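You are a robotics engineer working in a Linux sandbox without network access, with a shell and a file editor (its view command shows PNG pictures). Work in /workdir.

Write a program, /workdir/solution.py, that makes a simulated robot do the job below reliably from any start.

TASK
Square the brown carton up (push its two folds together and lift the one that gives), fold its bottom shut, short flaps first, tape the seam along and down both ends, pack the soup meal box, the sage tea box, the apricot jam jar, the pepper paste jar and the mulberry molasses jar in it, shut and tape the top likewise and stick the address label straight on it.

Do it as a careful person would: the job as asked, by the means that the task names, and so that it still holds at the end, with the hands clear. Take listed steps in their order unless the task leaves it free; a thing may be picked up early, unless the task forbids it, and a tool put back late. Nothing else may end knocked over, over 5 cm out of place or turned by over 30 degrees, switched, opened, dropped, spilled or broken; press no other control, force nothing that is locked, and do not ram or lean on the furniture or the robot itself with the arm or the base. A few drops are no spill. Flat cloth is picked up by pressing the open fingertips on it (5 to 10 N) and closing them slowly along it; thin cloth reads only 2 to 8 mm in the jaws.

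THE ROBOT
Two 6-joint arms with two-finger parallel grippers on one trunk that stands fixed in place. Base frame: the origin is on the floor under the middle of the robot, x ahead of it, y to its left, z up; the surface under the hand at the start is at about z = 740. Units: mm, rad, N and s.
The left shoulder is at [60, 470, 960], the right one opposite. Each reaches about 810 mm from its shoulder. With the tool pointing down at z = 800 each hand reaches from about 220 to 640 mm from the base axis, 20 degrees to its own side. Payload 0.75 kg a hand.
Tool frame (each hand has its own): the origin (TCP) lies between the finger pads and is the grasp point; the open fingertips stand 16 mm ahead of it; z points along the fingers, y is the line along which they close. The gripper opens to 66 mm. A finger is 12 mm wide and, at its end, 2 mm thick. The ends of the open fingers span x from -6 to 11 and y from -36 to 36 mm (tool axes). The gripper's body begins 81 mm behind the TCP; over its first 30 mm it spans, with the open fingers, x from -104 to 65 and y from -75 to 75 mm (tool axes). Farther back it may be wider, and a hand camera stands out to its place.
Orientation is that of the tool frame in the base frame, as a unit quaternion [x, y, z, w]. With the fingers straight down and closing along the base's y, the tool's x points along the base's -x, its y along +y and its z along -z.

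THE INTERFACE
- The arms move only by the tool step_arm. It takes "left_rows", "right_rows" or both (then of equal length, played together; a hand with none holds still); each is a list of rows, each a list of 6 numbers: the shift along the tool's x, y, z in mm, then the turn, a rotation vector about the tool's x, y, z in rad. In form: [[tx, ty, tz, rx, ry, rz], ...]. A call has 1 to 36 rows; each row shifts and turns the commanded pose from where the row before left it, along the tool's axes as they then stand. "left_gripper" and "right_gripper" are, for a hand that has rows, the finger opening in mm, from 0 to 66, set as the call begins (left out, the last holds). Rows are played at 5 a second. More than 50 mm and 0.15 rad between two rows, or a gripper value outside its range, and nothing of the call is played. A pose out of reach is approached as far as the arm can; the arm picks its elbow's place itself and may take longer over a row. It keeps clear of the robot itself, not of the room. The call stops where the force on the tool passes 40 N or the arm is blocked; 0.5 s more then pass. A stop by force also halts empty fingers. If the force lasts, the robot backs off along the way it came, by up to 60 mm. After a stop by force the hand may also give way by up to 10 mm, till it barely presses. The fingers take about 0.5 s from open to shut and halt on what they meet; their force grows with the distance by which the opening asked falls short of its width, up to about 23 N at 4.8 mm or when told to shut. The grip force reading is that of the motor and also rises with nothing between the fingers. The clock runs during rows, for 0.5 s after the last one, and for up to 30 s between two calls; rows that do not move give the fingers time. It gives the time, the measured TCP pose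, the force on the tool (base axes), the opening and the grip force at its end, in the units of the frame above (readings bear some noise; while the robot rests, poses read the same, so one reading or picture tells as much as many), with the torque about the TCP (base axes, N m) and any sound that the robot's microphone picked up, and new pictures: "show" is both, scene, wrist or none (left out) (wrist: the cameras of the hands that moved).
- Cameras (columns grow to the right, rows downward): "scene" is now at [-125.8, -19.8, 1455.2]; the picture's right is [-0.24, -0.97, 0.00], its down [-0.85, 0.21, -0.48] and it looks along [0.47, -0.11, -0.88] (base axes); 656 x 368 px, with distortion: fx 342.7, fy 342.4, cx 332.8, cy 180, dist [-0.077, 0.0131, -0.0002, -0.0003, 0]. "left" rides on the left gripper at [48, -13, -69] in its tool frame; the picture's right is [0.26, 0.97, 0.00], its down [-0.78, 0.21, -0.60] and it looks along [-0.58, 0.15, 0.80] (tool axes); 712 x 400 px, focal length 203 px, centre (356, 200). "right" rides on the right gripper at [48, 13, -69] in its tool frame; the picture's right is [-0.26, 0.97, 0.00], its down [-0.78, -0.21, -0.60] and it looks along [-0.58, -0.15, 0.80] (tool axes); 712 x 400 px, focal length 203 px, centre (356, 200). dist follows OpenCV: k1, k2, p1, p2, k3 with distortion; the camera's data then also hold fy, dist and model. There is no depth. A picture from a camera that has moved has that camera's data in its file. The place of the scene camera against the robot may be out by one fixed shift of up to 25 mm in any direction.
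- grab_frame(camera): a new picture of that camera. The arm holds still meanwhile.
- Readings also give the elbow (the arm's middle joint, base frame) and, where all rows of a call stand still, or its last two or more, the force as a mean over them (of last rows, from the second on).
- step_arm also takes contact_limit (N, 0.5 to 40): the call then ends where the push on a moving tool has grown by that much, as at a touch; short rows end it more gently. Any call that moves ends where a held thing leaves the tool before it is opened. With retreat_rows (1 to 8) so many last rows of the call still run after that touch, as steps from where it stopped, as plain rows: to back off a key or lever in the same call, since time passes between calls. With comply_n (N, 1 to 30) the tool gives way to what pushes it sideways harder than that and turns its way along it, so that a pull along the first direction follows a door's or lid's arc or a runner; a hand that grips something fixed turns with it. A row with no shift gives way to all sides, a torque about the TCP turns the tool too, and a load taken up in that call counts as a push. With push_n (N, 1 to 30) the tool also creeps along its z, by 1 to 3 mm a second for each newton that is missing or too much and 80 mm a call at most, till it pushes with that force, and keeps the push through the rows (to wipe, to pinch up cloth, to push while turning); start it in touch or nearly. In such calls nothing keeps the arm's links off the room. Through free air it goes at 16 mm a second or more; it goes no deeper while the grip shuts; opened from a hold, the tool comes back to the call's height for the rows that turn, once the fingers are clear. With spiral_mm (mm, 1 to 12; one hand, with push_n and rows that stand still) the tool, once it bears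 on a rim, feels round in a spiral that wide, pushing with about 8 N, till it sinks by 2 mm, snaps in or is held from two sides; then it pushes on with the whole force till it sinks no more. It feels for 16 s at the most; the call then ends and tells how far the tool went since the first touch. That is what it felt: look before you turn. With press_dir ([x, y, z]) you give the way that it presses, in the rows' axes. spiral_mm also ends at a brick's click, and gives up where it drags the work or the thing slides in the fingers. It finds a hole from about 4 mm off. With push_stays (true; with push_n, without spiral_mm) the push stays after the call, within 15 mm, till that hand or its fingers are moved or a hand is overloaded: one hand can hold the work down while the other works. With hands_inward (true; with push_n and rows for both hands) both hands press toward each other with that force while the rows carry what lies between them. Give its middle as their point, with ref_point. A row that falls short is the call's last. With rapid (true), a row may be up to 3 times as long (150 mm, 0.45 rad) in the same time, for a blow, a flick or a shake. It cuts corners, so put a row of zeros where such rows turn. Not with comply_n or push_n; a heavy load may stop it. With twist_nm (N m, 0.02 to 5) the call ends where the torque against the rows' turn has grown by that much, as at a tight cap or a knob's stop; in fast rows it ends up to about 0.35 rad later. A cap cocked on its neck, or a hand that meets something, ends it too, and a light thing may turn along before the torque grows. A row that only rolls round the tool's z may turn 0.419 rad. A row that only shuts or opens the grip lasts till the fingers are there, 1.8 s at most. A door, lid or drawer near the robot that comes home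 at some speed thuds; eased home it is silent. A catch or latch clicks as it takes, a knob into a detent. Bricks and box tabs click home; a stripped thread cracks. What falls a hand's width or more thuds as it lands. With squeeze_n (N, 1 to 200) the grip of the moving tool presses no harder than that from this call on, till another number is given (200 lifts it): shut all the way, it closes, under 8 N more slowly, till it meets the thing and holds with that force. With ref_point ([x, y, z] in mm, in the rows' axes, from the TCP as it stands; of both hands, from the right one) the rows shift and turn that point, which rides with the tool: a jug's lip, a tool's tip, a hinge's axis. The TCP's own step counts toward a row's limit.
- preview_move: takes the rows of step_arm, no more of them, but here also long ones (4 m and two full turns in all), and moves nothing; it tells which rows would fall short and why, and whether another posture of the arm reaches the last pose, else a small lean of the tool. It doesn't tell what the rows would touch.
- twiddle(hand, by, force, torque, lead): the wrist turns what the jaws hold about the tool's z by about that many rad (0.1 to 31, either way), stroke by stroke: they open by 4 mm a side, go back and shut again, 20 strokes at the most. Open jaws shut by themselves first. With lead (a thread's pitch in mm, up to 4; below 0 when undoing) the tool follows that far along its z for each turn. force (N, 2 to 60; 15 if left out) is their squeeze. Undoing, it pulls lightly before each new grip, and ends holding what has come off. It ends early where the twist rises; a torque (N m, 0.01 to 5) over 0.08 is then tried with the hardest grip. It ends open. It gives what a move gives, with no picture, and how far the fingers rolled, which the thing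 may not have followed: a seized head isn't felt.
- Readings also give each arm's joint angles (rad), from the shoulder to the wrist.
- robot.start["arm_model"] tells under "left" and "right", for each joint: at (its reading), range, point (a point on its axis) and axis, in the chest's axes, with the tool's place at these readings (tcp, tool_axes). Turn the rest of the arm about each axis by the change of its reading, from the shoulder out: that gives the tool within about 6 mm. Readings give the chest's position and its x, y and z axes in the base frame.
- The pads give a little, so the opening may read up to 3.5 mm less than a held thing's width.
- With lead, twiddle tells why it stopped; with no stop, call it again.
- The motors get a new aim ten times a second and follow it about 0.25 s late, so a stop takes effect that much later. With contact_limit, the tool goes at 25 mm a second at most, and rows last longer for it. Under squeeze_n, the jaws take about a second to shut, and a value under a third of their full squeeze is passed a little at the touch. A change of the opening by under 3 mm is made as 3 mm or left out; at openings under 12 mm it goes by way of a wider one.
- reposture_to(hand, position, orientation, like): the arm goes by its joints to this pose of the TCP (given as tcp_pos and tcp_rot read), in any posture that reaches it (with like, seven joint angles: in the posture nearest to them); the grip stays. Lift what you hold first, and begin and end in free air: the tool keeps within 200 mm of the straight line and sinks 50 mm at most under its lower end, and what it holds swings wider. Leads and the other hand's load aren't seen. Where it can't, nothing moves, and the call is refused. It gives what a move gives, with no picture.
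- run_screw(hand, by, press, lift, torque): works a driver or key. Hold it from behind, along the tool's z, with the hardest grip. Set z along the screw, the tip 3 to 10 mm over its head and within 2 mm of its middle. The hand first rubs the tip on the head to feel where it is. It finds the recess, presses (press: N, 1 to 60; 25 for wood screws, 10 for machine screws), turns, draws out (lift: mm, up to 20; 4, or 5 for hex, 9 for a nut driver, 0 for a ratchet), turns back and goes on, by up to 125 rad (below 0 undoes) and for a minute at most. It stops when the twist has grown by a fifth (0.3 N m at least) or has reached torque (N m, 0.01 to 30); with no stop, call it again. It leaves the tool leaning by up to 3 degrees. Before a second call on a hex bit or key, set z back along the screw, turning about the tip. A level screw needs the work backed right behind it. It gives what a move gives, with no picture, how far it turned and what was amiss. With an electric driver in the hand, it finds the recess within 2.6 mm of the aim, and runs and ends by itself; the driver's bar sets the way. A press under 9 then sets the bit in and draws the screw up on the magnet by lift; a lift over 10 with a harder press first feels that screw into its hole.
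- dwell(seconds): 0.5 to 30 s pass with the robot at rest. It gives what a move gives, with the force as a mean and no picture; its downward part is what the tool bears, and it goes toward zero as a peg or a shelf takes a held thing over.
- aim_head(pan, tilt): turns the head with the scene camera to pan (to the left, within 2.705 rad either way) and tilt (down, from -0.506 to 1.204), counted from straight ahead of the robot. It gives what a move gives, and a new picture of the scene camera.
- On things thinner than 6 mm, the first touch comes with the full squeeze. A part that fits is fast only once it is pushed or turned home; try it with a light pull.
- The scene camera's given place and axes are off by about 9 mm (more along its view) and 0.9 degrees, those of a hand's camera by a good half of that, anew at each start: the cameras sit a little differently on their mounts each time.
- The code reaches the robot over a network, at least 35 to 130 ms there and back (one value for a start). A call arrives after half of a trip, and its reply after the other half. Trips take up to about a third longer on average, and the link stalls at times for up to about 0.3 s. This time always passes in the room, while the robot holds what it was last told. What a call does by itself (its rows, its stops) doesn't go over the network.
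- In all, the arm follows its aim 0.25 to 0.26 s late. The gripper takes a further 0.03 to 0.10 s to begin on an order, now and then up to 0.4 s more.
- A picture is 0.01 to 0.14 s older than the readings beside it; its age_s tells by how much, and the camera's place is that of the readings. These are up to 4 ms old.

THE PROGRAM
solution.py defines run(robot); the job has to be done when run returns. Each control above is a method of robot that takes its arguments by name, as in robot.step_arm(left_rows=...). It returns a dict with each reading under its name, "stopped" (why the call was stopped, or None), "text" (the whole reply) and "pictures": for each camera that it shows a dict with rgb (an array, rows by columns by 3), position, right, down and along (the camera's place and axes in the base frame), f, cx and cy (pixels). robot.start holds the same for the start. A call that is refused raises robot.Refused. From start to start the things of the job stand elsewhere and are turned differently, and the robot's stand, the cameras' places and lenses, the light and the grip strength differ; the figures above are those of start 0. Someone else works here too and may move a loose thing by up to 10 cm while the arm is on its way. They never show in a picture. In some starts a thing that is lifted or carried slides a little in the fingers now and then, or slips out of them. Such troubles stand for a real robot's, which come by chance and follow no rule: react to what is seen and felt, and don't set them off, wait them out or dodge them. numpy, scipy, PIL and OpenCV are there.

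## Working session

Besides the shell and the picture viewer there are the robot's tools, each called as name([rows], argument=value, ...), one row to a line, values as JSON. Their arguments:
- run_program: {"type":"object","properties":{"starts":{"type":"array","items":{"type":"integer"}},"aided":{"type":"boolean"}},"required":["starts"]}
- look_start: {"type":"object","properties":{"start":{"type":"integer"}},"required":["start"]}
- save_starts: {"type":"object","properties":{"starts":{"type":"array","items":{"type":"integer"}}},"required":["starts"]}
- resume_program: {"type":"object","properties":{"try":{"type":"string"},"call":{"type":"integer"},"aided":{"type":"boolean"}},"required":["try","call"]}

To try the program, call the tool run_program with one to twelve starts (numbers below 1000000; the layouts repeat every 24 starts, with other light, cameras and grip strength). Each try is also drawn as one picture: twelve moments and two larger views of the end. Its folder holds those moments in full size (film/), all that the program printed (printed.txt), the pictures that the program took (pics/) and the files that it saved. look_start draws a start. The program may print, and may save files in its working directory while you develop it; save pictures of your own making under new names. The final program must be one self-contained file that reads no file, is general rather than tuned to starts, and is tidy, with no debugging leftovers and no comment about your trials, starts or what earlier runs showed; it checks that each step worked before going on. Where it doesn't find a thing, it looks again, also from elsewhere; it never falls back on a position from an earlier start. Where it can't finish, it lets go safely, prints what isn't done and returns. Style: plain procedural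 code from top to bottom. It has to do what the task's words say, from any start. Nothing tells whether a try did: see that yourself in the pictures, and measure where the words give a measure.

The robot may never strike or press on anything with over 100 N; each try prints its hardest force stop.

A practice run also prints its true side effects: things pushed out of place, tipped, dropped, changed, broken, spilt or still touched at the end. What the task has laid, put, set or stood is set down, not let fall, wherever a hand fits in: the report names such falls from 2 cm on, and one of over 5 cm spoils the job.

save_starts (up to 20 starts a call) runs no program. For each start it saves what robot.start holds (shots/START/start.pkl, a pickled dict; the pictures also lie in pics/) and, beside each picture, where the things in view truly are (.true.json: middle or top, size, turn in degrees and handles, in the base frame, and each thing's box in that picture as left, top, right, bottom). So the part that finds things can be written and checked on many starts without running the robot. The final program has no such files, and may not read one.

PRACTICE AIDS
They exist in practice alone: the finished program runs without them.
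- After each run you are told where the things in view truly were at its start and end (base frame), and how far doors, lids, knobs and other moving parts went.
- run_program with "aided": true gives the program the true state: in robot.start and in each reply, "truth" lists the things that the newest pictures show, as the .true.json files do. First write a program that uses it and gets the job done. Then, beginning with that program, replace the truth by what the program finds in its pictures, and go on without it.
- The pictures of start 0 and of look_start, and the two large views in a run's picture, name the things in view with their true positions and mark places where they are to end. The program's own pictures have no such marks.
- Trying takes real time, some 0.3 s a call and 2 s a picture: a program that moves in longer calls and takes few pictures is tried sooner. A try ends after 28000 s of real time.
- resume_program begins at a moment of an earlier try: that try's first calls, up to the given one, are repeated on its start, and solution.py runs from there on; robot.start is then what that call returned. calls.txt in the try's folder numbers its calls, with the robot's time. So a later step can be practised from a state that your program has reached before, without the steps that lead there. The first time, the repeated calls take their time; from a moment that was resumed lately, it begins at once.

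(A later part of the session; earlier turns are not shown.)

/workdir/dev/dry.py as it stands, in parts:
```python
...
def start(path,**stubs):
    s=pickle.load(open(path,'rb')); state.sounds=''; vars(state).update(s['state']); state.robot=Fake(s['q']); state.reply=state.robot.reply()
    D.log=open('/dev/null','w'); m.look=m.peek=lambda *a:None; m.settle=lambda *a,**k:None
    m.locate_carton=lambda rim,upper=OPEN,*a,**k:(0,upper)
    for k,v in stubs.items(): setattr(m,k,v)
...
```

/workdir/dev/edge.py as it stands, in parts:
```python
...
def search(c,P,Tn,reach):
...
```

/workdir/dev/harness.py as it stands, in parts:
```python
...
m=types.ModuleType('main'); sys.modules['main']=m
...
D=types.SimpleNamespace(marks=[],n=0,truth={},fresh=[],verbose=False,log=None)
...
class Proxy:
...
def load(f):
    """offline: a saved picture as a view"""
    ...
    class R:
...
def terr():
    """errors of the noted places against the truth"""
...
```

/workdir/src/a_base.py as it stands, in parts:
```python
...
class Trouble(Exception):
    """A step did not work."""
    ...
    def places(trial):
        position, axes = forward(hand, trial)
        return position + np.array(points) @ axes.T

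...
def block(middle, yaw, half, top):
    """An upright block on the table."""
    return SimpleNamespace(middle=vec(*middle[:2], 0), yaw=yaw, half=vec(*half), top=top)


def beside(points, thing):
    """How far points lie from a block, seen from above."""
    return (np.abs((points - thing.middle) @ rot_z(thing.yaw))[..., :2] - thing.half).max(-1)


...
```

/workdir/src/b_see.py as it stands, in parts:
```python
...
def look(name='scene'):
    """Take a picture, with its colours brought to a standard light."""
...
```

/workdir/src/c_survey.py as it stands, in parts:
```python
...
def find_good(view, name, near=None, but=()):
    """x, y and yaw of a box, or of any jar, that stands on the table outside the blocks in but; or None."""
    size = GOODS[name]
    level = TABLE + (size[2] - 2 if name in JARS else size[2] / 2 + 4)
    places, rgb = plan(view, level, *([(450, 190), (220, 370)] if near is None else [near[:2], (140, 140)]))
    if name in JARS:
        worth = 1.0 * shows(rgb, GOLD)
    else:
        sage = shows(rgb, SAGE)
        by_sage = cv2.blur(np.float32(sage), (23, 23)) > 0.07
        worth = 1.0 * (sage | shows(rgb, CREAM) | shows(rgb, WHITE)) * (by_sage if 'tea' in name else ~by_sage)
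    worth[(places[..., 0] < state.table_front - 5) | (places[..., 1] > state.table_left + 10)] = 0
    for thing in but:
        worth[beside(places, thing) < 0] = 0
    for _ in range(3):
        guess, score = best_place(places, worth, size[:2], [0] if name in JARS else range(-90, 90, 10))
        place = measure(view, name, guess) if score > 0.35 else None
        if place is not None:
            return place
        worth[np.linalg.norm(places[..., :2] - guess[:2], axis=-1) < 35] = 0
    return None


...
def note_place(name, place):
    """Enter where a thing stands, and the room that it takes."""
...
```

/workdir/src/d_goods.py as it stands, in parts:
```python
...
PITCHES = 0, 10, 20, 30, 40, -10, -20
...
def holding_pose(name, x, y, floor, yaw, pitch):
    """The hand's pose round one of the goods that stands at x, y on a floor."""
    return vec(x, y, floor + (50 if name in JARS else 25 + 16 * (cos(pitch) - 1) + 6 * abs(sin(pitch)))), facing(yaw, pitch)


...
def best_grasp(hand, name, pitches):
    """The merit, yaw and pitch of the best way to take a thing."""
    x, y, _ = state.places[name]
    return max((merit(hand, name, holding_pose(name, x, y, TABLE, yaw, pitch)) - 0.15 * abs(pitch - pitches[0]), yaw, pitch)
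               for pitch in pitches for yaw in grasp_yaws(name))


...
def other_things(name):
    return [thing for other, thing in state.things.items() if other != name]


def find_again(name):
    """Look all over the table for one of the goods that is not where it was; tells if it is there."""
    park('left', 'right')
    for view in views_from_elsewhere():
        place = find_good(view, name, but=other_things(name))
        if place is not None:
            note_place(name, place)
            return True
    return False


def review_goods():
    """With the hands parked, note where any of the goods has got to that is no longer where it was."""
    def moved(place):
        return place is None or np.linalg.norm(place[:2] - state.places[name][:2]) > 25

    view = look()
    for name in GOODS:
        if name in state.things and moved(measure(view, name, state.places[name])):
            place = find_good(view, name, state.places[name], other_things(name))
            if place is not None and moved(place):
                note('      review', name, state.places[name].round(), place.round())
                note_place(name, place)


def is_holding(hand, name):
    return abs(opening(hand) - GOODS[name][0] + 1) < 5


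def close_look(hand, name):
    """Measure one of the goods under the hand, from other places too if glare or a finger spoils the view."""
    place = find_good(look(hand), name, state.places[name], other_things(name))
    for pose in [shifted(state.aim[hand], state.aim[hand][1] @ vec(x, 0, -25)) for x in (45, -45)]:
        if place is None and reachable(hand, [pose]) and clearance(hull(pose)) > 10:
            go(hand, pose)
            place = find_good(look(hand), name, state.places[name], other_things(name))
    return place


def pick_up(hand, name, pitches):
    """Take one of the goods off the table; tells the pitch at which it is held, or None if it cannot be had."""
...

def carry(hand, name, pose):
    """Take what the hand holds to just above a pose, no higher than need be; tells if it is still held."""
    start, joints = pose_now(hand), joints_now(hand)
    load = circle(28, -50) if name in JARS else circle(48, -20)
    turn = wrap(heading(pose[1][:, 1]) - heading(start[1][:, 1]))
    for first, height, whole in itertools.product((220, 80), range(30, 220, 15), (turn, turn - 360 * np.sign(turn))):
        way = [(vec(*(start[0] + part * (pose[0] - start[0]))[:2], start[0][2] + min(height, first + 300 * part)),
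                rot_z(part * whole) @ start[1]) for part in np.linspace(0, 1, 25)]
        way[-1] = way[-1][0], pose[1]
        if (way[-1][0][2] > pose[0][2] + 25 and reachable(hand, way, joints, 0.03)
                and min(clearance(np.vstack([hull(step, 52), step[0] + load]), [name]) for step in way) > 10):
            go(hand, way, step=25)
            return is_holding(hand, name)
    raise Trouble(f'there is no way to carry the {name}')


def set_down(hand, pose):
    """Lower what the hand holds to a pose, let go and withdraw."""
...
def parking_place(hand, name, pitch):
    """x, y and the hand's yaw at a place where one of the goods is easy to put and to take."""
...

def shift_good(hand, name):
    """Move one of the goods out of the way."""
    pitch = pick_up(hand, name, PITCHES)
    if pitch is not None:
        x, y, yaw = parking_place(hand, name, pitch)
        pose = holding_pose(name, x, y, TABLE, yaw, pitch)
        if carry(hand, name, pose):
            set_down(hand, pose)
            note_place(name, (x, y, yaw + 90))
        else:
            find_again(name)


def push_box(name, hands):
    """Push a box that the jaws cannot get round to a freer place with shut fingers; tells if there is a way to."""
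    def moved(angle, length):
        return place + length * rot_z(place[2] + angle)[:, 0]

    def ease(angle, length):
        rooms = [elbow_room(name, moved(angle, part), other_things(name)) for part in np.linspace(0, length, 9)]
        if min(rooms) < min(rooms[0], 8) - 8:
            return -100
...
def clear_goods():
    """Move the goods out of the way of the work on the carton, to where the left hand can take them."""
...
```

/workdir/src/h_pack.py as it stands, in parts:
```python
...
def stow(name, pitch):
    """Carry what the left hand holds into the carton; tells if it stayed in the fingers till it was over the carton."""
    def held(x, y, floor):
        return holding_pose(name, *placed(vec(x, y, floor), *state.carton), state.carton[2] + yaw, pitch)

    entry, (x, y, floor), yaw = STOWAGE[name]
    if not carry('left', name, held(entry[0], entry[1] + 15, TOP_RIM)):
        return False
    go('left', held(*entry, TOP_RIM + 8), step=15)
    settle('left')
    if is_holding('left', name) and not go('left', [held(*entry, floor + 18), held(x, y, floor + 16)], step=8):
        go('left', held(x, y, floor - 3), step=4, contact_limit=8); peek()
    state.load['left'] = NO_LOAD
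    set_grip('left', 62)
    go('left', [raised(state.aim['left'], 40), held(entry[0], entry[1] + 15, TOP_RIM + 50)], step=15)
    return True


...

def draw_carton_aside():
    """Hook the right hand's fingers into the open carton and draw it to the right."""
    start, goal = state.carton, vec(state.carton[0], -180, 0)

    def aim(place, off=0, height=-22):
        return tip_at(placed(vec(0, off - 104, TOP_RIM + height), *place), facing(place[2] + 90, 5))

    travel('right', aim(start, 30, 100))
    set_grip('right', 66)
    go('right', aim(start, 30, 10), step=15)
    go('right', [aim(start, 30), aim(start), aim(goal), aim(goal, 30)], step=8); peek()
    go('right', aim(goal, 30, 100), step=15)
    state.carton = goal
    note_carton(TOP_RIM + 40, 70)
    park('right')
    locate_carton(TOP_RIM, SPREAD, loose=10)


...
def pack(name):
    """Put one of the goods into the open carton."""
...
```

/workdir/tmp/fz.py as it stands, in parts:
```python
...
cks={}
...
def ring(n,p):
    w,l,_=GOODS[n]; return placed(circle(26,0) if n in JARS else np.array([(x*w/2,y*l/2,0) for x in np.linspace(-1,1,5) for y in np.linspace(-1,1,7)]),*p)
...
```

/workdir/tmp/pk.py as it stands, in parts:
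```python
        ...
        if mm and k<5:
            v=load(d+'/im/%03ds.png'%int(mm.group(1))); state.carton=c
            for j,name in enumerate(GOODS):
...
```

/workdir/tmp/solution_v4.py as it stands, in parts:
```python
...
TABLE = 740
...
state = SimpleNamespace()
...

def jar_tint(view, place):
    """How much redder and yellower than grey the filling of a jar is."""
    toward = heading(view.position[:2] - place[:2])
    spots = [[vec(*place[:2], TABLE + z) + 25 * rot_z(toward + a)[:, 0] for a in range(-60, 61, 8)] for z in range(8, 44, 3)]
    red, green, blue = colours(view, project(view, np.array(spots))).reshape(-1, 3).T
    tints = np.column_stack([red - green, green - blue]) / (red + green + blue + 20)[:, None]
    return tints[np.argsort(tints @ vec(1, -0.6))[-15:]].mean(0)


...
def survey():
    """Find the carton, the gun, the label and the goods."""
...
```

```bash
cd /workdir && python3 - <<'E'
p='src/c_survey.py'; s=open(p).read()
s=s.replace('''    """x, y and yaw of a box, or of any jar, that stands on the table outside the blocks in but; or None."""''','''    """x, y and yaw of a box, or of any jar, that stands on the table and shows beside the blocks in but; or None."""''')
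s=s.replace('''    for thing in but:
        worth[beside(places, thing) < 0] = 0
''','''    for thing, part in itertools.product(but, (0, 0.5, 1)):
        rise = part * max(0, thing.top - level) / (view.position[2] - level)
        worth[beside(places + rise * (view.position - places), thing) < 0] = 0
''')
open(p,'w').write(s)
p='src/d_goods.py'; s=open(p).read()
s=s.replace('''def find_again(name):''','''def spot_good(view, name, near=None):
    """Where a view shows one of the goods among the other things, be it under the carton's flaps; or None."""
    others = {other: thing for other, thing in state.things.items() if other != name}
    if 'carton' in others:
        others['carton'] = block(state.carton, state.carton[2], (82, 117), TOP_RIM)
    return find_good(view, name, near, others.values())


def find_again(name):''')
s=s.replace("find_good(view, name, but=other_things(name))","spot_good(view, name)")
s=s.replace("find_good(view, name, state.places[name], other_things(name))","spot_good(view, name, state.places[name])")
s=s.replace("find_good(look(hand), name, state.places[name], other_things(name))","spot_good(look(hand), name, state.places[name])")
open(p,'w').write(s)
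E
grep -n "find_good\|spot_good" src/*.py; ls dev tmp/*.py | head -120; ls runs/183_start64/im | grep png | head -30 | tr '\n' ' '
```

```text
src/c_survey.py:76:def find_good(view, name, near=None, but=()):
src/c_survey.py:153:                place = finders[name](view) if name in finders else find_good(view, name, but=known)
src/d_goods.py:48:def spot_good(view, name, near=None):
src/d_goods.py:53:    return find_good(view, name, near, others.values())
src/d_goods.py:60:        place = spot_good(view, name)
src/d_goods.py:75:            place = spot_good(view, name, state.places[name])
src/d_goods.py:87:    place = spot_good(look(hand), name, state.places[name])
src/d_goods.py:91:            place = spot_good(look(hand), name, state.places[name])
tmp/a.py
tmp/ba.py
tmp/c1.py
tmp/c2.py
tmp/c3.py
tmp/c4.py
tmp/c5.py
tmp/c6.py
tmp/cal1.py
tmp/cal2.py
tmp/ceval.py
tmp/crep.py
tmp/cset.py
tmp/d1.py
tmp/d2.py
tmp/d3.py
tmp/d4.py
tmp/d5.py
tmp/d6.py
tmp/d7.py
tmp/d8.py
tmp/d_goods_before.py
tmp/dist.py
tmp/drop.py
tmp/drop2.py
tmp/fz.py
tmp/fzp.py
tmp/g1.py
tmp/g2.py
tmp/g3.py
tmp/g4.py
tmp/g5.py
tmp/gfit.py
tmp/gm.py
tmp/gm2.py
tmp/gm3.py
tmp/jm.py
tmp/lb.py
tmp/lc.py
tmp/lf.py
tmp/mg.py
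tmp/pk.py
tmp/q.py
tmp/r1.py
tmp/ro.py
tmp/ro2.py
tmp/ro3.py
tmp/rw.py
tmp/sfm.py
tmp/solution_v1.py
tmp/solution_v2.py
tmp/solution_v3.py
tmp/solution_v4.py
tmp/stiff.py
tmp/t.py
tmp/t1.py
tmp/t2.py
tmp/t3.py
tmp/t4.py
tmp/t5.py
tmp/t6.py
tmp/tedge.py
tmp/v.py
tmp/whole.py

dev:
__pycache__
dry.py
edge.py
harness.py
job.py
kin.py
lay.py
lint.py
mot.py
shots.py
survey0.py
vis.py
390s.png 391s.png 394l.png 397l.png 400l.png 403s.png 404s.png 405s.png 406s.png 407s.png 408s.png 409s.png 412l.png 416l.png 423s.png 426s.png 429l.png 441s.png 445l.png 457s.png 461l.png 473s.png 477l.png 490s.png 494l.png 506s.png 510l.png 524s.png 528l.png 540s.png 
```

```bash
cd /workdir && cat dev/shots.py dev/survey0.py tmp/fzrun; cat dev/dry.py | head -60; grep -l "find_good" tmp/*.py dev/*.py
```

```text
"""development only: saved starts as views"""
from harness import *
D.log=open('/dev/null','w')
def starts(): return sorted(int(d.split('/')[-1]) for d in glob.glob('/workdir/shots/*'))
def shot(n,name):
    st=pickle.load(open('/workdir/shots/%d/start.pkl'%n,'rb'))
    class R:
        start=st
        def grab_frame(s,camera): return dict(st,text='')
        def dwell(s,**k): return dict(st,text='')
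    m.start_up(R()); v=look(name)
    j=json.load(open('/workdir/shots/%d/pics/000_%s.true.json'%(n,name))); j=j if isinstance(j,list) else j['things']
    return v,{t['name']:t for t in j}
def tint(c):
    t=c.sum(-1); return np.stack([(c[...,0]-c[...,1])/(t+20)*1000,(c[...,2]-c[...,1])/(t+20)*1000,t],-1)
import sys; sys.path.insert(0,'/workdir/dev')
from vis import *
import glob
from scipy import ndimage as ni
for s in range(12):
    c=load(f'/workdir/shots/{s}/pics/000_scene.png'); T={}
    for f in glob.glob(f'/workdir/shots/{s}/pics/*.true.json'):
        for t in json.load(open(f))['things']: T[t['name']]=t
    S={t['name']:t for t in json.load(open(f'/workdir/shots/{s}/pics/000_scene.true.json'))['things']}
    off=[]
    for n,t in S.items():
        if 'jar' in n or 'box' in n:
            b=t['box']; off.append((V(*t['centre'])-onz(c,V((b[0]+b[2])/2,(b[1]+b[3])/2),t['centre'][2]))[:2])
    off=np.mean(off,0)
    im=c['rgb'].astype(float); r,g,b=im[...,0],im[...,1],im[...,2]
    m=(r>2.3*g)&(r>50); L,n=ni.label(m); pts=[]
    for i in np.argsort(-ni.sum(m,L,range(1,n+1)))[:2]+1:
        v,u=np.nonzero(L==i); pts.append(onz(c,np.c_[u,v]+.5,790).mean(0)[:2]+off)
    pts.sort(key=lambda p:-p[0])
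    l=T.get('address label'); k=T.get('brown carton')
    print(s,'off',off.round(),'roll',pts[0].round(),'handle',pts[1].round(),'label',l['centre'][:2],l['yaw'],'rel',(V(*l['centre'][:2])-pts[0]).round(),'carton',k and (k['centre'][:2],k['yaw'],(V(*k['centre'][:2])-pts[0]).round()), T.get('red tape gun',{}).get('centre'))
#!/bin/bash
(timeout 550 python3 tmp/$1 $2 $(($2+$3)) > tmp/fz0.txt 2>&1 &  timeout 550 python3 tmp/$1 $(($2+$3)) $(($2+2*$3)) > tmp/fz1.txt 2>&1; wait); cat tmp/fz0.txt tmp/fz1.txt | cut -c1-330 | awk '$4=="ok"{n++; if($6>0)p++; next}{print $0}END{print n" ok "p}'
"""development only: runs motion code on an ideal robot from a checkpoint, to catch reach errors"""
from harness import *
import harness
class Fake:
    class Refused(Exception): pass
    def __init__(s,q): s.q={'left':q[:6].copy(),'right':q[6:].copy()}; s.w={'left':66,'right':66}; s.n=0; s.worst={}
    def reply(s):
        r=dict(time_s=0,stopped=None,text='')
        for h in SIDE:
            p,R=forward(h,s.q[h]); r.update({h+'_joint angles':np.insert(s.q[h],2,0),h+'_tcp_pos':p,h+'_tcp_rot':Rotation.from_matrix(R).as_quat(),h+'_gripper_width':s.w[h],h+'_ft_force':np.zeros(3)})
        return r
    def see(s,h):
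        who=[x.name for x in traceback.extract_stack() if '/src/' in x.filename][0]
        q=s.q[h]+state.errors[h][:6]; P=forward(h,q); k=(who,h); w=s.worst.setdefault(k,[0,9,999,''])
        w[:2]=max(w[0],np.linalg.norm(P[0]-HAND*P[1][:,2]-shoulder(h))),min(w[1],joint_room(s.q[h]))
        H=hull(P,s.w[h])
        for n,t in [*state.things.items(),('table',block((500,0),0,(900,900),TABLE))]:
            d=np.maximum(beside(H,t),H[:,2]-t.top)
            if n not in ('carton',*getattr(D,'but',())) and d.min()<w[2]: w[2:]=d.min(),'%s@%s'%(n[:5],H[d.argmin()].round().astype(int))
    def step_arm(s,**k):
        s.n+=1
        for h in SIDE:
            if h+'_gripper' in k: s.w[h]=max(k[h+'_gripper'],s.held.get(h,0)) if hasattr(s,'held') else k[h+'_gripper']
            p,R=state.order[h]
            for r in k.get(h+'_rows',[]):
                assert np.linalg.norm(r[:3])<=50 and np.linalg.norm(r[3:])<=0.15,('row too long',r)
                p,R=p+R@r[:3],R@matrix_of(r[3:]); q=inverse(h,(p,R),s.q[h])
                if q is None: print('order out of reach',h,p); continue
                s.q[h]=q; s.see(h)
        return s.reply()
    def reposture_to(s,hand,like,**k): s.n+=1; s.q[hand]=np.delete(like,2); s.see(hand); return s.reply()
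    def __getattr__(s,n):
        if n=='held': raise AttributeError
        return lambda **k:s.reply()
def start(path,**stubs):
    s=pickle.load(open(path,'rb')); state.sounds=''; vars(state).update(s['state']); state.robot=Fake(s['q']); state.reply=state.robot.reply()
    D.log=open('/dev/null','w'); m.look=m.peek=lambda *a:None; m.settle=lambda *a,**k:None
    m.locate_carton=lambda rim,upper=OPEN,*a,**k:(0,upper)
    for k,v in stubs.items(): setattr(m,k,v)
def run(*fs):
    for f in fs:
        f,*a=f if isinstance(f,tuple) else (f,)
        try: f(*a)
        except Exception as e: print('FAILED',f.__name__,repr(e),[(x.name,x.lineno) for x in traceback.extract_tb(e.__traceback__)][1:]); break
    print(state.robot.n,'calls',' | '.join('%s %s reach %.0f room %.2f clear %.0f %s'%(*k,*w) for k,w in state.robot.worst.items())); state.robot.worst={}
tmp/c5.py
tmp/d4.py
tmp/d_goods_before.py
tmp/solution_v1.py
tmp/solution_v2.py
tmp/solution_v3.py
tmp/solution_v4.py
tmp/t.py
tmp/t5.py
tmp/t6.py
```

```bash
cd /workdir && cat > tmp/t1.py <<'E'
import sys; sys.path.insert(0,'/workdir/dev')
from harness import *
D.log=sys.stdout
state.carton=vec(345,-28,2); state.table_front=255; state.table_left=354
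for f in '391s 394l 397l 400l 403s 405s 407s 409s 412l 416l'.split():
    v=load(f'runs/183_start64/im/{f}.png')
    print(f,spot_good(v,'soup meal box'),spot_good(v,'soup meal box',vec(398,234,60)))
E
python3 tmp/t1.py
```

```text
391s None None
394l None None
397l None None
400l [392.8 143.3  59.3] [392.8 143.3  59.3]
403s None None
405s None None
407s None None
409s None None
412l [393.7 142.9  59.8] [393.7 142.9  59.8]
416l None None
```

```bash
cd /workdir && cat > tmp/sv.py <<'E'
import sys; sys.path.insert(0,'/workdir/dev')
from harness import *
D.log=open('/dev/null','w')
import inspect
new=m.find_good
src=open('tmp/solution_v4.py').read(); a=src.index('def find_good'); exec(src[a:src.index('def jar_tint')],m.__dict__); old=m.find_good
seen=set()
for lg in sorted(glob.glob('runs/1[3-9]*/log.txt'),reverse=True):
    t=open(lg).read(); g=re.search(r'== calibrate: call (\d+)',t); st=lg.split('/')[1].split('_')[1]
    if not g or st in seen: continue
    f=os.path.dirname(lg)+'/im/%03ds.png'%(int(g.group(1))+1)
    if not os.path.exists(f): continue
    seen.add(st); out=[]
    for fg in (old,new):
        m.find_good=fg; v=load(f); state.places={}; state.things={'unknown': block((450, 0), 0, (250, 900), TABLE + 80), 'stand': block((100, 0), 0, (100, 700), 835)}
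        m.views_from_elsewhere=lambda: iter([v])
        try: m.survey()
        except Trouble as e: out.append(str(e))
        out.append(' '.join(terr().split()[3:]))
    print(st,'same' if out[0]==out[-1] and len(out)==2 else out)
E
timeout 550 python3 tmp/sv.py
```

```text
start64 same
start38 same
start14 same
start40 same
start16 same
start12 ['apri(-11,1) pepp(-11,1) mulb(-13,1) sage(-11,2,-0) soup(-9,1,1)', 'apri(-11,1) pepp(-11,1) mulb(-13,1) sage(-11,2,2) soup(-9,1,1)']
start83 same
start82 same
start81 same
start80 same
start79 same
start77 same
start74 same
start78 same
start76 same
start75 same
start73 same
start72 same
start59 same
start58 same
start57 same
start56 same
start55 same
start54 same
start53 same
start52 same
start51 same
start49 same
start48 same
start33 ['apri(-2,3) pepp(-5,3) mulb(-3,3) sage(-3,4,1) soup(-0,3,-0)', 'apri(-2,3) pepp(-5,3) mulb(-3,3) sage(-3,5,0) soup(-0,3,-0)']
start34 same
start28 same
start50 same
start314 same
start289 same
start269 same
start32 same
start31 same
start30 same
start26 same
start29 same
start27 same
start9 same
start25 same
start24 same
start11 same
start10 same
start8 same
start7 same
start6 same
start5 same
start4 same
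start2 same
start1 same
start3 same
```

resume_program(try="181_start64", call=389, aided=true)

```text
start 64: the program ran to its end; ended at 997 s after 146 calls; force stops 0; side effects: none; picture: runs/184_start64/film.png
truly, at the start (base frame, mm): brown carton middle [445.0, -275.0, 742.0], turned -90.0 degrees; soup meal box middle [455.0, -85.0, 754.0], turned -90.0 degrees; brown carton inside top [400.0, -275.0, 818.0], turned -90.0 degrees; sage tea box middle [452.0, 31.0, 753.0], turned 57.0 degrees; apricot jam jar middle [340.0, -100.0, 770.0], turned -90.0 degrees; pepper paste jar middle [334.0, 30.0, 770.0], turned -124.0 degrees; mulberry molasses jar middle [317.0, 144.0, 770.0], turned 124.0 degrees; address label middle [570.0, -65.0, 815.0], turned -90.0 degrees; brown carton left bottom flap middle [360.0, -240.0, 748.0], turned to 0.0 degrees (shut 90.0, open 0.0); brown carton front bottom flap middle [356.0, -275.0, 742.0], turned to 0.0 degrees (shut 90.0, open 0.0); brown carton left wall middle [445.0, -240.0, 748.0], turned to 2.0 degrees (shut 90.0, open 0.0); brown carton back bottom flap middle [356.0, -425.0, 751.0], turned to 0.0 degrees (shut 90.0, open 0.0); brown carton back wall middle [445.0, -425.0, 751.0], turned to 178.0 degrees (shut 90.0, open 0.0); brown carton left top flap middle [530.0, -240.0, 748.0], turned to 0.0 degrees (shut 90.0, open 0.0); brown carton front top flap middle [534.0, -275.0, 742.0], turned to 0.0 degrees (shut 90.0, open 0.0); brown carton back top flap middle [534.0, -425.0, 751.0], turned to 0.0 degrees (shut 90.0, open 0.0)
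truly, at the end (base frame, mm): brown carton middle [420.0, -184.0, 792.0], turned -91.0 degrees; soup meal box middle [340.0, -246.0, 761.0], turned -2.0 degrees; sage tea box middle [342.0, -248.0, 788.0], turned -1.0 degrees; apricot jam jar middle [344.0, -99.0, 778.0], turned 58.0 degrees; pepper paste jar middle [389.0, -161.0, 776.0], turned -155.0 degrees; mulberry molasses jar middle [307.0, -161.0, 776.0], turned 4.0 degrees; address label middle [570.0, -65.0, 815.0], turned -90.0 degrees; brown carton right top flap middle [341.0, -325.0, 863.0], turned to -51.9 degrees (shut 90.0, open 0.0); brown carton right wall middle [341.0, -295.0, 792.0], turned to 89.7 degrees (shut 90.0, open 0.0); brown carton back top flap middle [239.0, -182.0, 869.0], turned to -46.9 degrees (shut 90.0, open 0.0); red tape gun middle [466.0, -660.0, 769.0], turned 10.0 degrees
truly, parts that move: brown carton left bottom flap turns from 90 (shut) to 0 (open) degrees: 0 at the start, 0 to 89.8 on the way, 89.7 at the end; brown carton front bottom flap turns from 90 (shut) to 0 (open) degrees: 0 at the start, 0 to 90.1 on the way, 90 at the end; brown carton left wall turns from 90 (shut) to 0 (open) degrees: 2 at the start, 2 to 89.7 on the way, 89.7 at the end; brown carton back bottom flap turns from 90 (shut) to 0 (open) degrees: 0 at the start, 0 to 90 on the way, 90 at the end; brown carton back wall turns from 90 (shut) to 0 (open) degrees: 178 at the start, 90.3 to 178 on the way, 90.3 at the end; brown carton left top flap turns from 90 (shut) to 0 (open) degrees: 0 at the start, -51.3 to 0 on the way, -51.2 at the end; brown carton front top flap turns from 90 (shut) to 0 (open) degrees: 0 at the start, -50.2 to 0 on the way, -50 at the end; brown carton back top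 flap turns from 90 (shut) to 0 (open) degrees: 0 at the start, -48.5 to 0 on the way, -46.9 at the end
review_goods 391 pack 450 pack 469 pack 489 pack 508 pack 528 slide_carton 535
```

```bash
cd /workdir && cat tmp/fzp.py; echo ------; cat tmp/fz.py
```

```text
import sys,glob,random; sys.path.insert(0,'/workdir/dev')
from dry import *
src=open('/workdir/tmp/fz.py').read()
exec(src[src.index('cks={}'):src.index('for seed in')])
for seed in range(int(sys.argv[1]),int(sys.argv[2])):
    rnd=random.Random(seed); lay=rnd.choice(sorted(cks)+[12,14,16]*4); log=[]
    start(cks[lay],close_look=lambda h,n:state.places[n].copy(),is_holding=lambda *a:True,review_goods=lambda:None,is_packed=lambda n:True)
    n='soup meal box'; p=state.places[n].copy()
    for _ in range(3000):
        a,d=rnd.uniform(0,360),rnd.uniform(35,100); q=p+vec(d*cos(a),d*sin(a),rnd.uniform(-25,25)); R=ring(n,q)
        if R[:,0].min()>state.table_front+5 and min(beside(R,t).min() for t in other_things(n))>-2 and min(beside(R,state.things[k]).min() for k in('label','leaflet','flat carton'))<15: break
    else: continue
    note_place(n,q)
    if not hasattr(m,'_sg'): m._sg=m.shift_good; m._db=m.push_box
    def sg(h,n): a=state.places[n].round(); m._sg(h,n); log.append('%s:%s'%(h[0],n[:4]))
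    def db(n,h): a=state.places[n].round(); r=m._db(n,h); log.append('push%d:%s %s>%s'%(r,n[:4],a.astype(int),state.places[n][:2].round().astype(int))); return r
    m.shift_good=sg; m.push_box=db
    try: m.clear_goods(); ok='ok'
    except Trouble as e: ok='FAIL %s'%e
    print(seed,'lay',lay,ok,len(log),sum('push1' in l for l in log),' '.join(dict.fromkeys(log)) if ok!='ok' else '',state.places['label'].round() if ok!='ok' else '',flush=True)
------
import sys,glob,random; sys.path.insert(0,'/workdir/dev')
from dry import *
# abstract fuzz of clear_goods + pack with one thing moved
cks={}
for r in sorted(glob.glob('/workdir/runs/14[1-9]_*')+glob.glob('/workdir/runs/15*')+glob.glob('/workdir/runs/17[04]*')):
    try: n=int(re.search(r'== survey: call (\d+)',open(r+'/log.txt').read()).group(1))
    except Exception: continue
    s=pickle.load(open(r+'/st/%04d.pkl'%n,'rb'))
    if 'table_left' in s['state']: cks[int(r.split('start')[1])%24]=r+'/st/%04d.pkl'%n
def ring(n,p):
    w,l,_=GOODS[n]; return placed(circle(26,0) if n in JARS else np.array([(x*w/2,y*l/2,0) for x in np.linspace(-1,1,5) for y in np.linspace(-1,1,7)]),*p)
for seed in range(int(sys.argv[1]),int(sys.argv[2])):
    rnd=random.Random(seed); lay=rnd.choice(sorted(cks)+[12,14,16]*6); t0=time.time(); log=[]; count=[0]; when=rnd.randrange(1,9)
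    def close(hand,name):
        count[0]+=1; p=state.places[name].copy()
        if count[0]==when:
            for _ in range(200):
                a,d=rnd.uniform(0,360),rnd.uniform(35,100); q=p+vec(d*cos(a),d*sin(a),0); R=ring(name,q)
                if R[:,0].min()>state.table_front+5 and R[:,1].max()<state.table_left-5 and min(beside(R,t).min() for t in other_things(name))>2:
                    log.append('MOVED %s'%q.round()); return q
        return p
    start(cks[lay],close_look=close,is_holding=lambda *a:True,review_goods=lambda:None,is_packed=lambda n:True)
    if seed%2:  # new places for the goods
        for n in GOODS: del state.things[n]
        for n in GOODS:
            while True:
                q=vec(rnd.uniform(max(290,state.table_front+50),500),rnd.uniform(state.table_left-480,state.table_left-150),rnd.uniform(-180,180))
                if min(beside(ring(n,q),t).min() for t in state.things.values())>rnd.uniform(15,30): break
            note_place(n,q)
    if not hasattr(m,'_sg'): m._sg=m.shift_good
    def sg(h,n): a=state.places[n].round(); m._sg(h,n); log.append('%s:%s %s>%s'%(h[0],n[:4],a[:2].astype(int),state.places[n][:2].round().astype(int)))
    m.shift_good=sg
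    if not hasattr(m,'_db'): m._db=m.push_box
    def db(n,h): a=state.places[n].round(); r=m._db(n,h); log.append('drag%d:%s %s>%s'%(r,n[:4],a.astype(int),state.places[n][:2].round().astype(int))); return r
    m.push_box=db; m.touch_down=lambda h,p:(go(h,p),0)[1]
    try:
        m.clear_goods(); log.append('|'); del state.things['flat carton']
        state.carton=vec(np.clip(state.table_front+90,348,366),-26,0); state.things['carton']=block(state.carton,0,(135,175),TABLE+150)
        for n in GOODS: m.pack(n)
        ok='ok'
    except Trouble as e: ok='FAIL %s'%e
    print(seed,'lay',lay,ok,'%ds'%(time.time()-t0),sum(':' in l for l in log),' '.join(dict.fromkeys(log)) if ok!='ok' else '',flush=True)
    if len(sys.argv)>3:
        print(state.table_front,state.table_left,{k:v.round() for k,v in state.places.items()})
        for n in GOODS:
            if n in state.things: print(n,best_grasp('left',n,PITCHES),best_grasp('right',n,PITCHES))
        print(state.things['leaflet'])
```

```bash
cd /workdir && cat > tmp/fzq.py <<'E'
import sys,glob,random; sys.path.insert(0,'/workdir/dev')
from dry import *
src=open('/workdir/tmp/fz.py').read()
exec(src[src.index('cks={}'):src.index('for seed in')])
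orig={k:getattr(m,k) for k in ('shift_good','push_box','draw_carton_aside')}
for seed in range(int(sys.argv[1]),int(sys.argv[2])):
    rnd=random.Random(seed); lay=rnd.choice(sorted(cks)+[12,14,16]*8); t0=time.time(); log=[]; count=[-99]; when=rnd.choice((1,1,1,2,3,4,5))
    def close(hand,name):
        count[0]+=1; p=state.places[name].copy()
        if count[0]==when:
            for _ in range(200):
                a,d=rnd.uniform(150,390),rnd.uniform(55,100); q=p+vec(d*cos(a),d*sin(a),rnd.uniform(-15,15)); R=ring(name,q)
                oth=[t for k,t in state.things.items() if k not in(name,'carton')]+[block(state.carton,0,(79,114),0)]
                if R[:,0].min()>state.table_front+5 and R[:,1].max()<state.table_left-5 and min(beside(R,t).min() for t in oth)>2:
                    log.append('MOVED %s %s'%(name[:4],q.round())); return q
        return p
    start(cks[lay],close_look=close,is_holding=lambda *a:True,review_goods=lambda:None,is_packed=lambda n:True)
    def loc(*a,**k): state.things['carton']=block(state.carton,0,(135,173),TABLE+154); return 0,SPREAD
    m.locate_carton=loc
    def sg(h,n): a=state.places[n].round(); orig['shift_good'](h,n); log.append('%s:%s %s>%s'%(h[0],n[:4],a[:2].astype(int),state.places[n][:2].round().astype(int)))
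    def db(n,h): a=state.places[n].round(); r=orig['push_box'](n,h); log.append('push%d:%s %s>%s'%(r,n[:4],a.astype(int),state.places[n][:2].round().astype(int))); return r
    def dc(): log.append('ASIDE:'); orig['draw_carton_aside']()
    m.shift_good=sg; m.push_box=db; m.draw_carton_aside=dc; m.touch_down=lambda h,p:(go(h,p),0)[1]
    try:
        m.clear_goods(); log.clear(); del state.things['flat carton']; count[0]=0
        state.carton=vec(np.clip(state.table_front+90,348,366),-26,0); loc()
        for n in GOODS: m.pack(n)
        ok='ok'
    except Trouble as e: ok='FAIL %s'%e
    print(seed,'lay',lay,ok,'%ds'%(time.time()-t0),sum('ASIDE' in l for l in log),' '.join(dict.fromkeys(log)) if ok!='ok' else '',flush=True)
    if len(sys.argv)>3:
        print(state.table_front,state.table_left,{k:v.round() for k,v in state.places.items()})
        for n in GOODS:
            if n in state.things: print(n,best_grasp('left',n,PITCHES),best_grasp('right',n,PITCHES))
E
time tmp/fzrun fzq.py 0 30
```

```text
9 lay 16 FAIL there is no way to carry the apricot jam jar 3s 0 MOVED apri [549. 168.  11.]
59 ok 12
real	2m30.935s
user	4m51.793s
sys	0m0.610s
```

```bash
cd /workdir && python3 - <<'E'
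p='src/d_goods.py'; s=open(p).read()
s=s.replace('''def carry(hand, name, pose):
    """Take what the hand holds to just above a pose, no higher than need be; tells if it is still held."""''','''def carrying_way(hand, name, pose):
    """A way for what the hand holds to just above a pose, no higher than need be; None if there is none."""''')
s=s.replace('''            go(hand, way, step=25)
            return is_holding(hand, name)
    raise Trouble(f'there is no way to carry the {name}')
''','''            return way
    return None
''')
a=s.index("def shift_good"); b=s.index("def push_box")
s=s[:a]+'''def put_aside(hand, name, pitch):
    """Carry what the hand holds to a parking place and set it down there."""
    x, y, yaw = parking_place(hand, name, pitch)
    pose = holding_pose(name, x, y, TABLE, yaw, pitch)
    way = carrying_way(hand, name, pose)
    if way is None:
        raise Trouble(f'there is no way to carry the {name}')
    go(hand, way, step=25)
    if is_holding(hand, name):
        set_down(hand, pose)
        note_place(name, (x, y, yaw + 90))
    else:
        state.load[hand] = NO_LOAD
        find_again(name)


def shift_good(hand, name):
    """Move one of the goods out of the way."""
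    pitch = pick_up(hand, name, PITCHES)
    if pitch is not None:
        put_aside(hand, name, pitch)


'''+s[b:]
open(p,'w').write(s)
p='src/h_pack.py'; s=open(p).read()
s=s.replace('''    if not carry('left', name, held(entry[0], entry[1] + 15, TOP_RIM)):
        return False
''','''    way = carrying_way('left', name, held(entry[0], entry[1] + 15, TOP_RIM))
    if way is None:
        put_aside('left', name, pitch)
        return False
    go('left', way, step=25)
    if not is_holding('left', name):
        return False
''')
s=s.replace('''tells if it stayed in the fingers till it was over the carton."""''','''tells if it got as far as over the carton."""''')
open(p,'w').write(s)
E
grep -n "carry" src/*.py; python3 tmp/fzq.py 9 10; tmp/fzrun fzq.py 60 25; ./mk 5
```

```text
src/d_goods.py:128:def carrying_way(hand, name, pose):
src/d_goods.py:197:    way = carrying_way(hand, name, pose)
src/d_goods.py:199:        raise Trouble(f'there is no way to carry the {name}')
src/h_pack.py:19:    way = carrying_way('left', name, held(entry[0], entry[1] + 15, TOP_RIM))
9 lay 16 ok 6s 0 
108 lay 8 FAIL the pepper paste jar cannot be packed 6s 0 MOVED pepp [667. 180.  -3.] l:mulb [446 265]>[580 440] l:mulb [580 440]>[580 440]
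49 ok 10
unused []
state never set set() | long lines 0 | size 100368 lines 2174
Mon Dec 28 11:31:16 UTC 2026
```

```bash
cd /workdir && cat >> tmp/fzq.py <<'E'
        for k,t in state.things.items(): print(k,t.middle.round(),round(t.yaw),t.half.round(),t.top)
E
python3 tmp/fzq.py 108 109 v
```

```text
108 lay 8 FAIL the pepper paste jar cannot be packed 5s 0 MOVED pepp [667. 180.  -3.] l:mulb [446 265]>[580 440] l:mulb [580 440]>[580 440]
260 502 {'flat carton': array([ 365., -132.,    5.]), 'tape gun': array([ 384., -540.,   10.]), 'label': array([551.,  75.,  12.]), 'apricot jam jar': array([580., 440.,   0.]), 'pepper paste jar': array([667., 180.,  -3.]), 'mulberry molasses jar': array([580., 440.,   0.]), 'sage tea box': array([420., 440.,   0.]), 'soup meal box': array([300., 440.,   0.])}
pepper paste jar (np.float64(-3.2234159878380737), -60, 40) (-100.0, 165, 0)
mulberry molasses jar (np.float64(21.942371572522525), 0, 0) (-100.0, 165, 0)
stand [100.   0.   0.] 0 [100. 700.] 835
leaflet [ 763. -202.    0.] -8 [ 70. 165.] 970
tape gun [ 470. -508.    0.] 10 [155.  63.] 798
label [566.  78.   0.] 12 [72. 60.] 816
pepper paste jar [667. 180.   0.] -3 [26. 26.] 801
carton [350. -26.   0.] 0 [135. 173.] 894
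mulberry molasses jar [580. 440.   0.] 0 [26. 26.] 801
```

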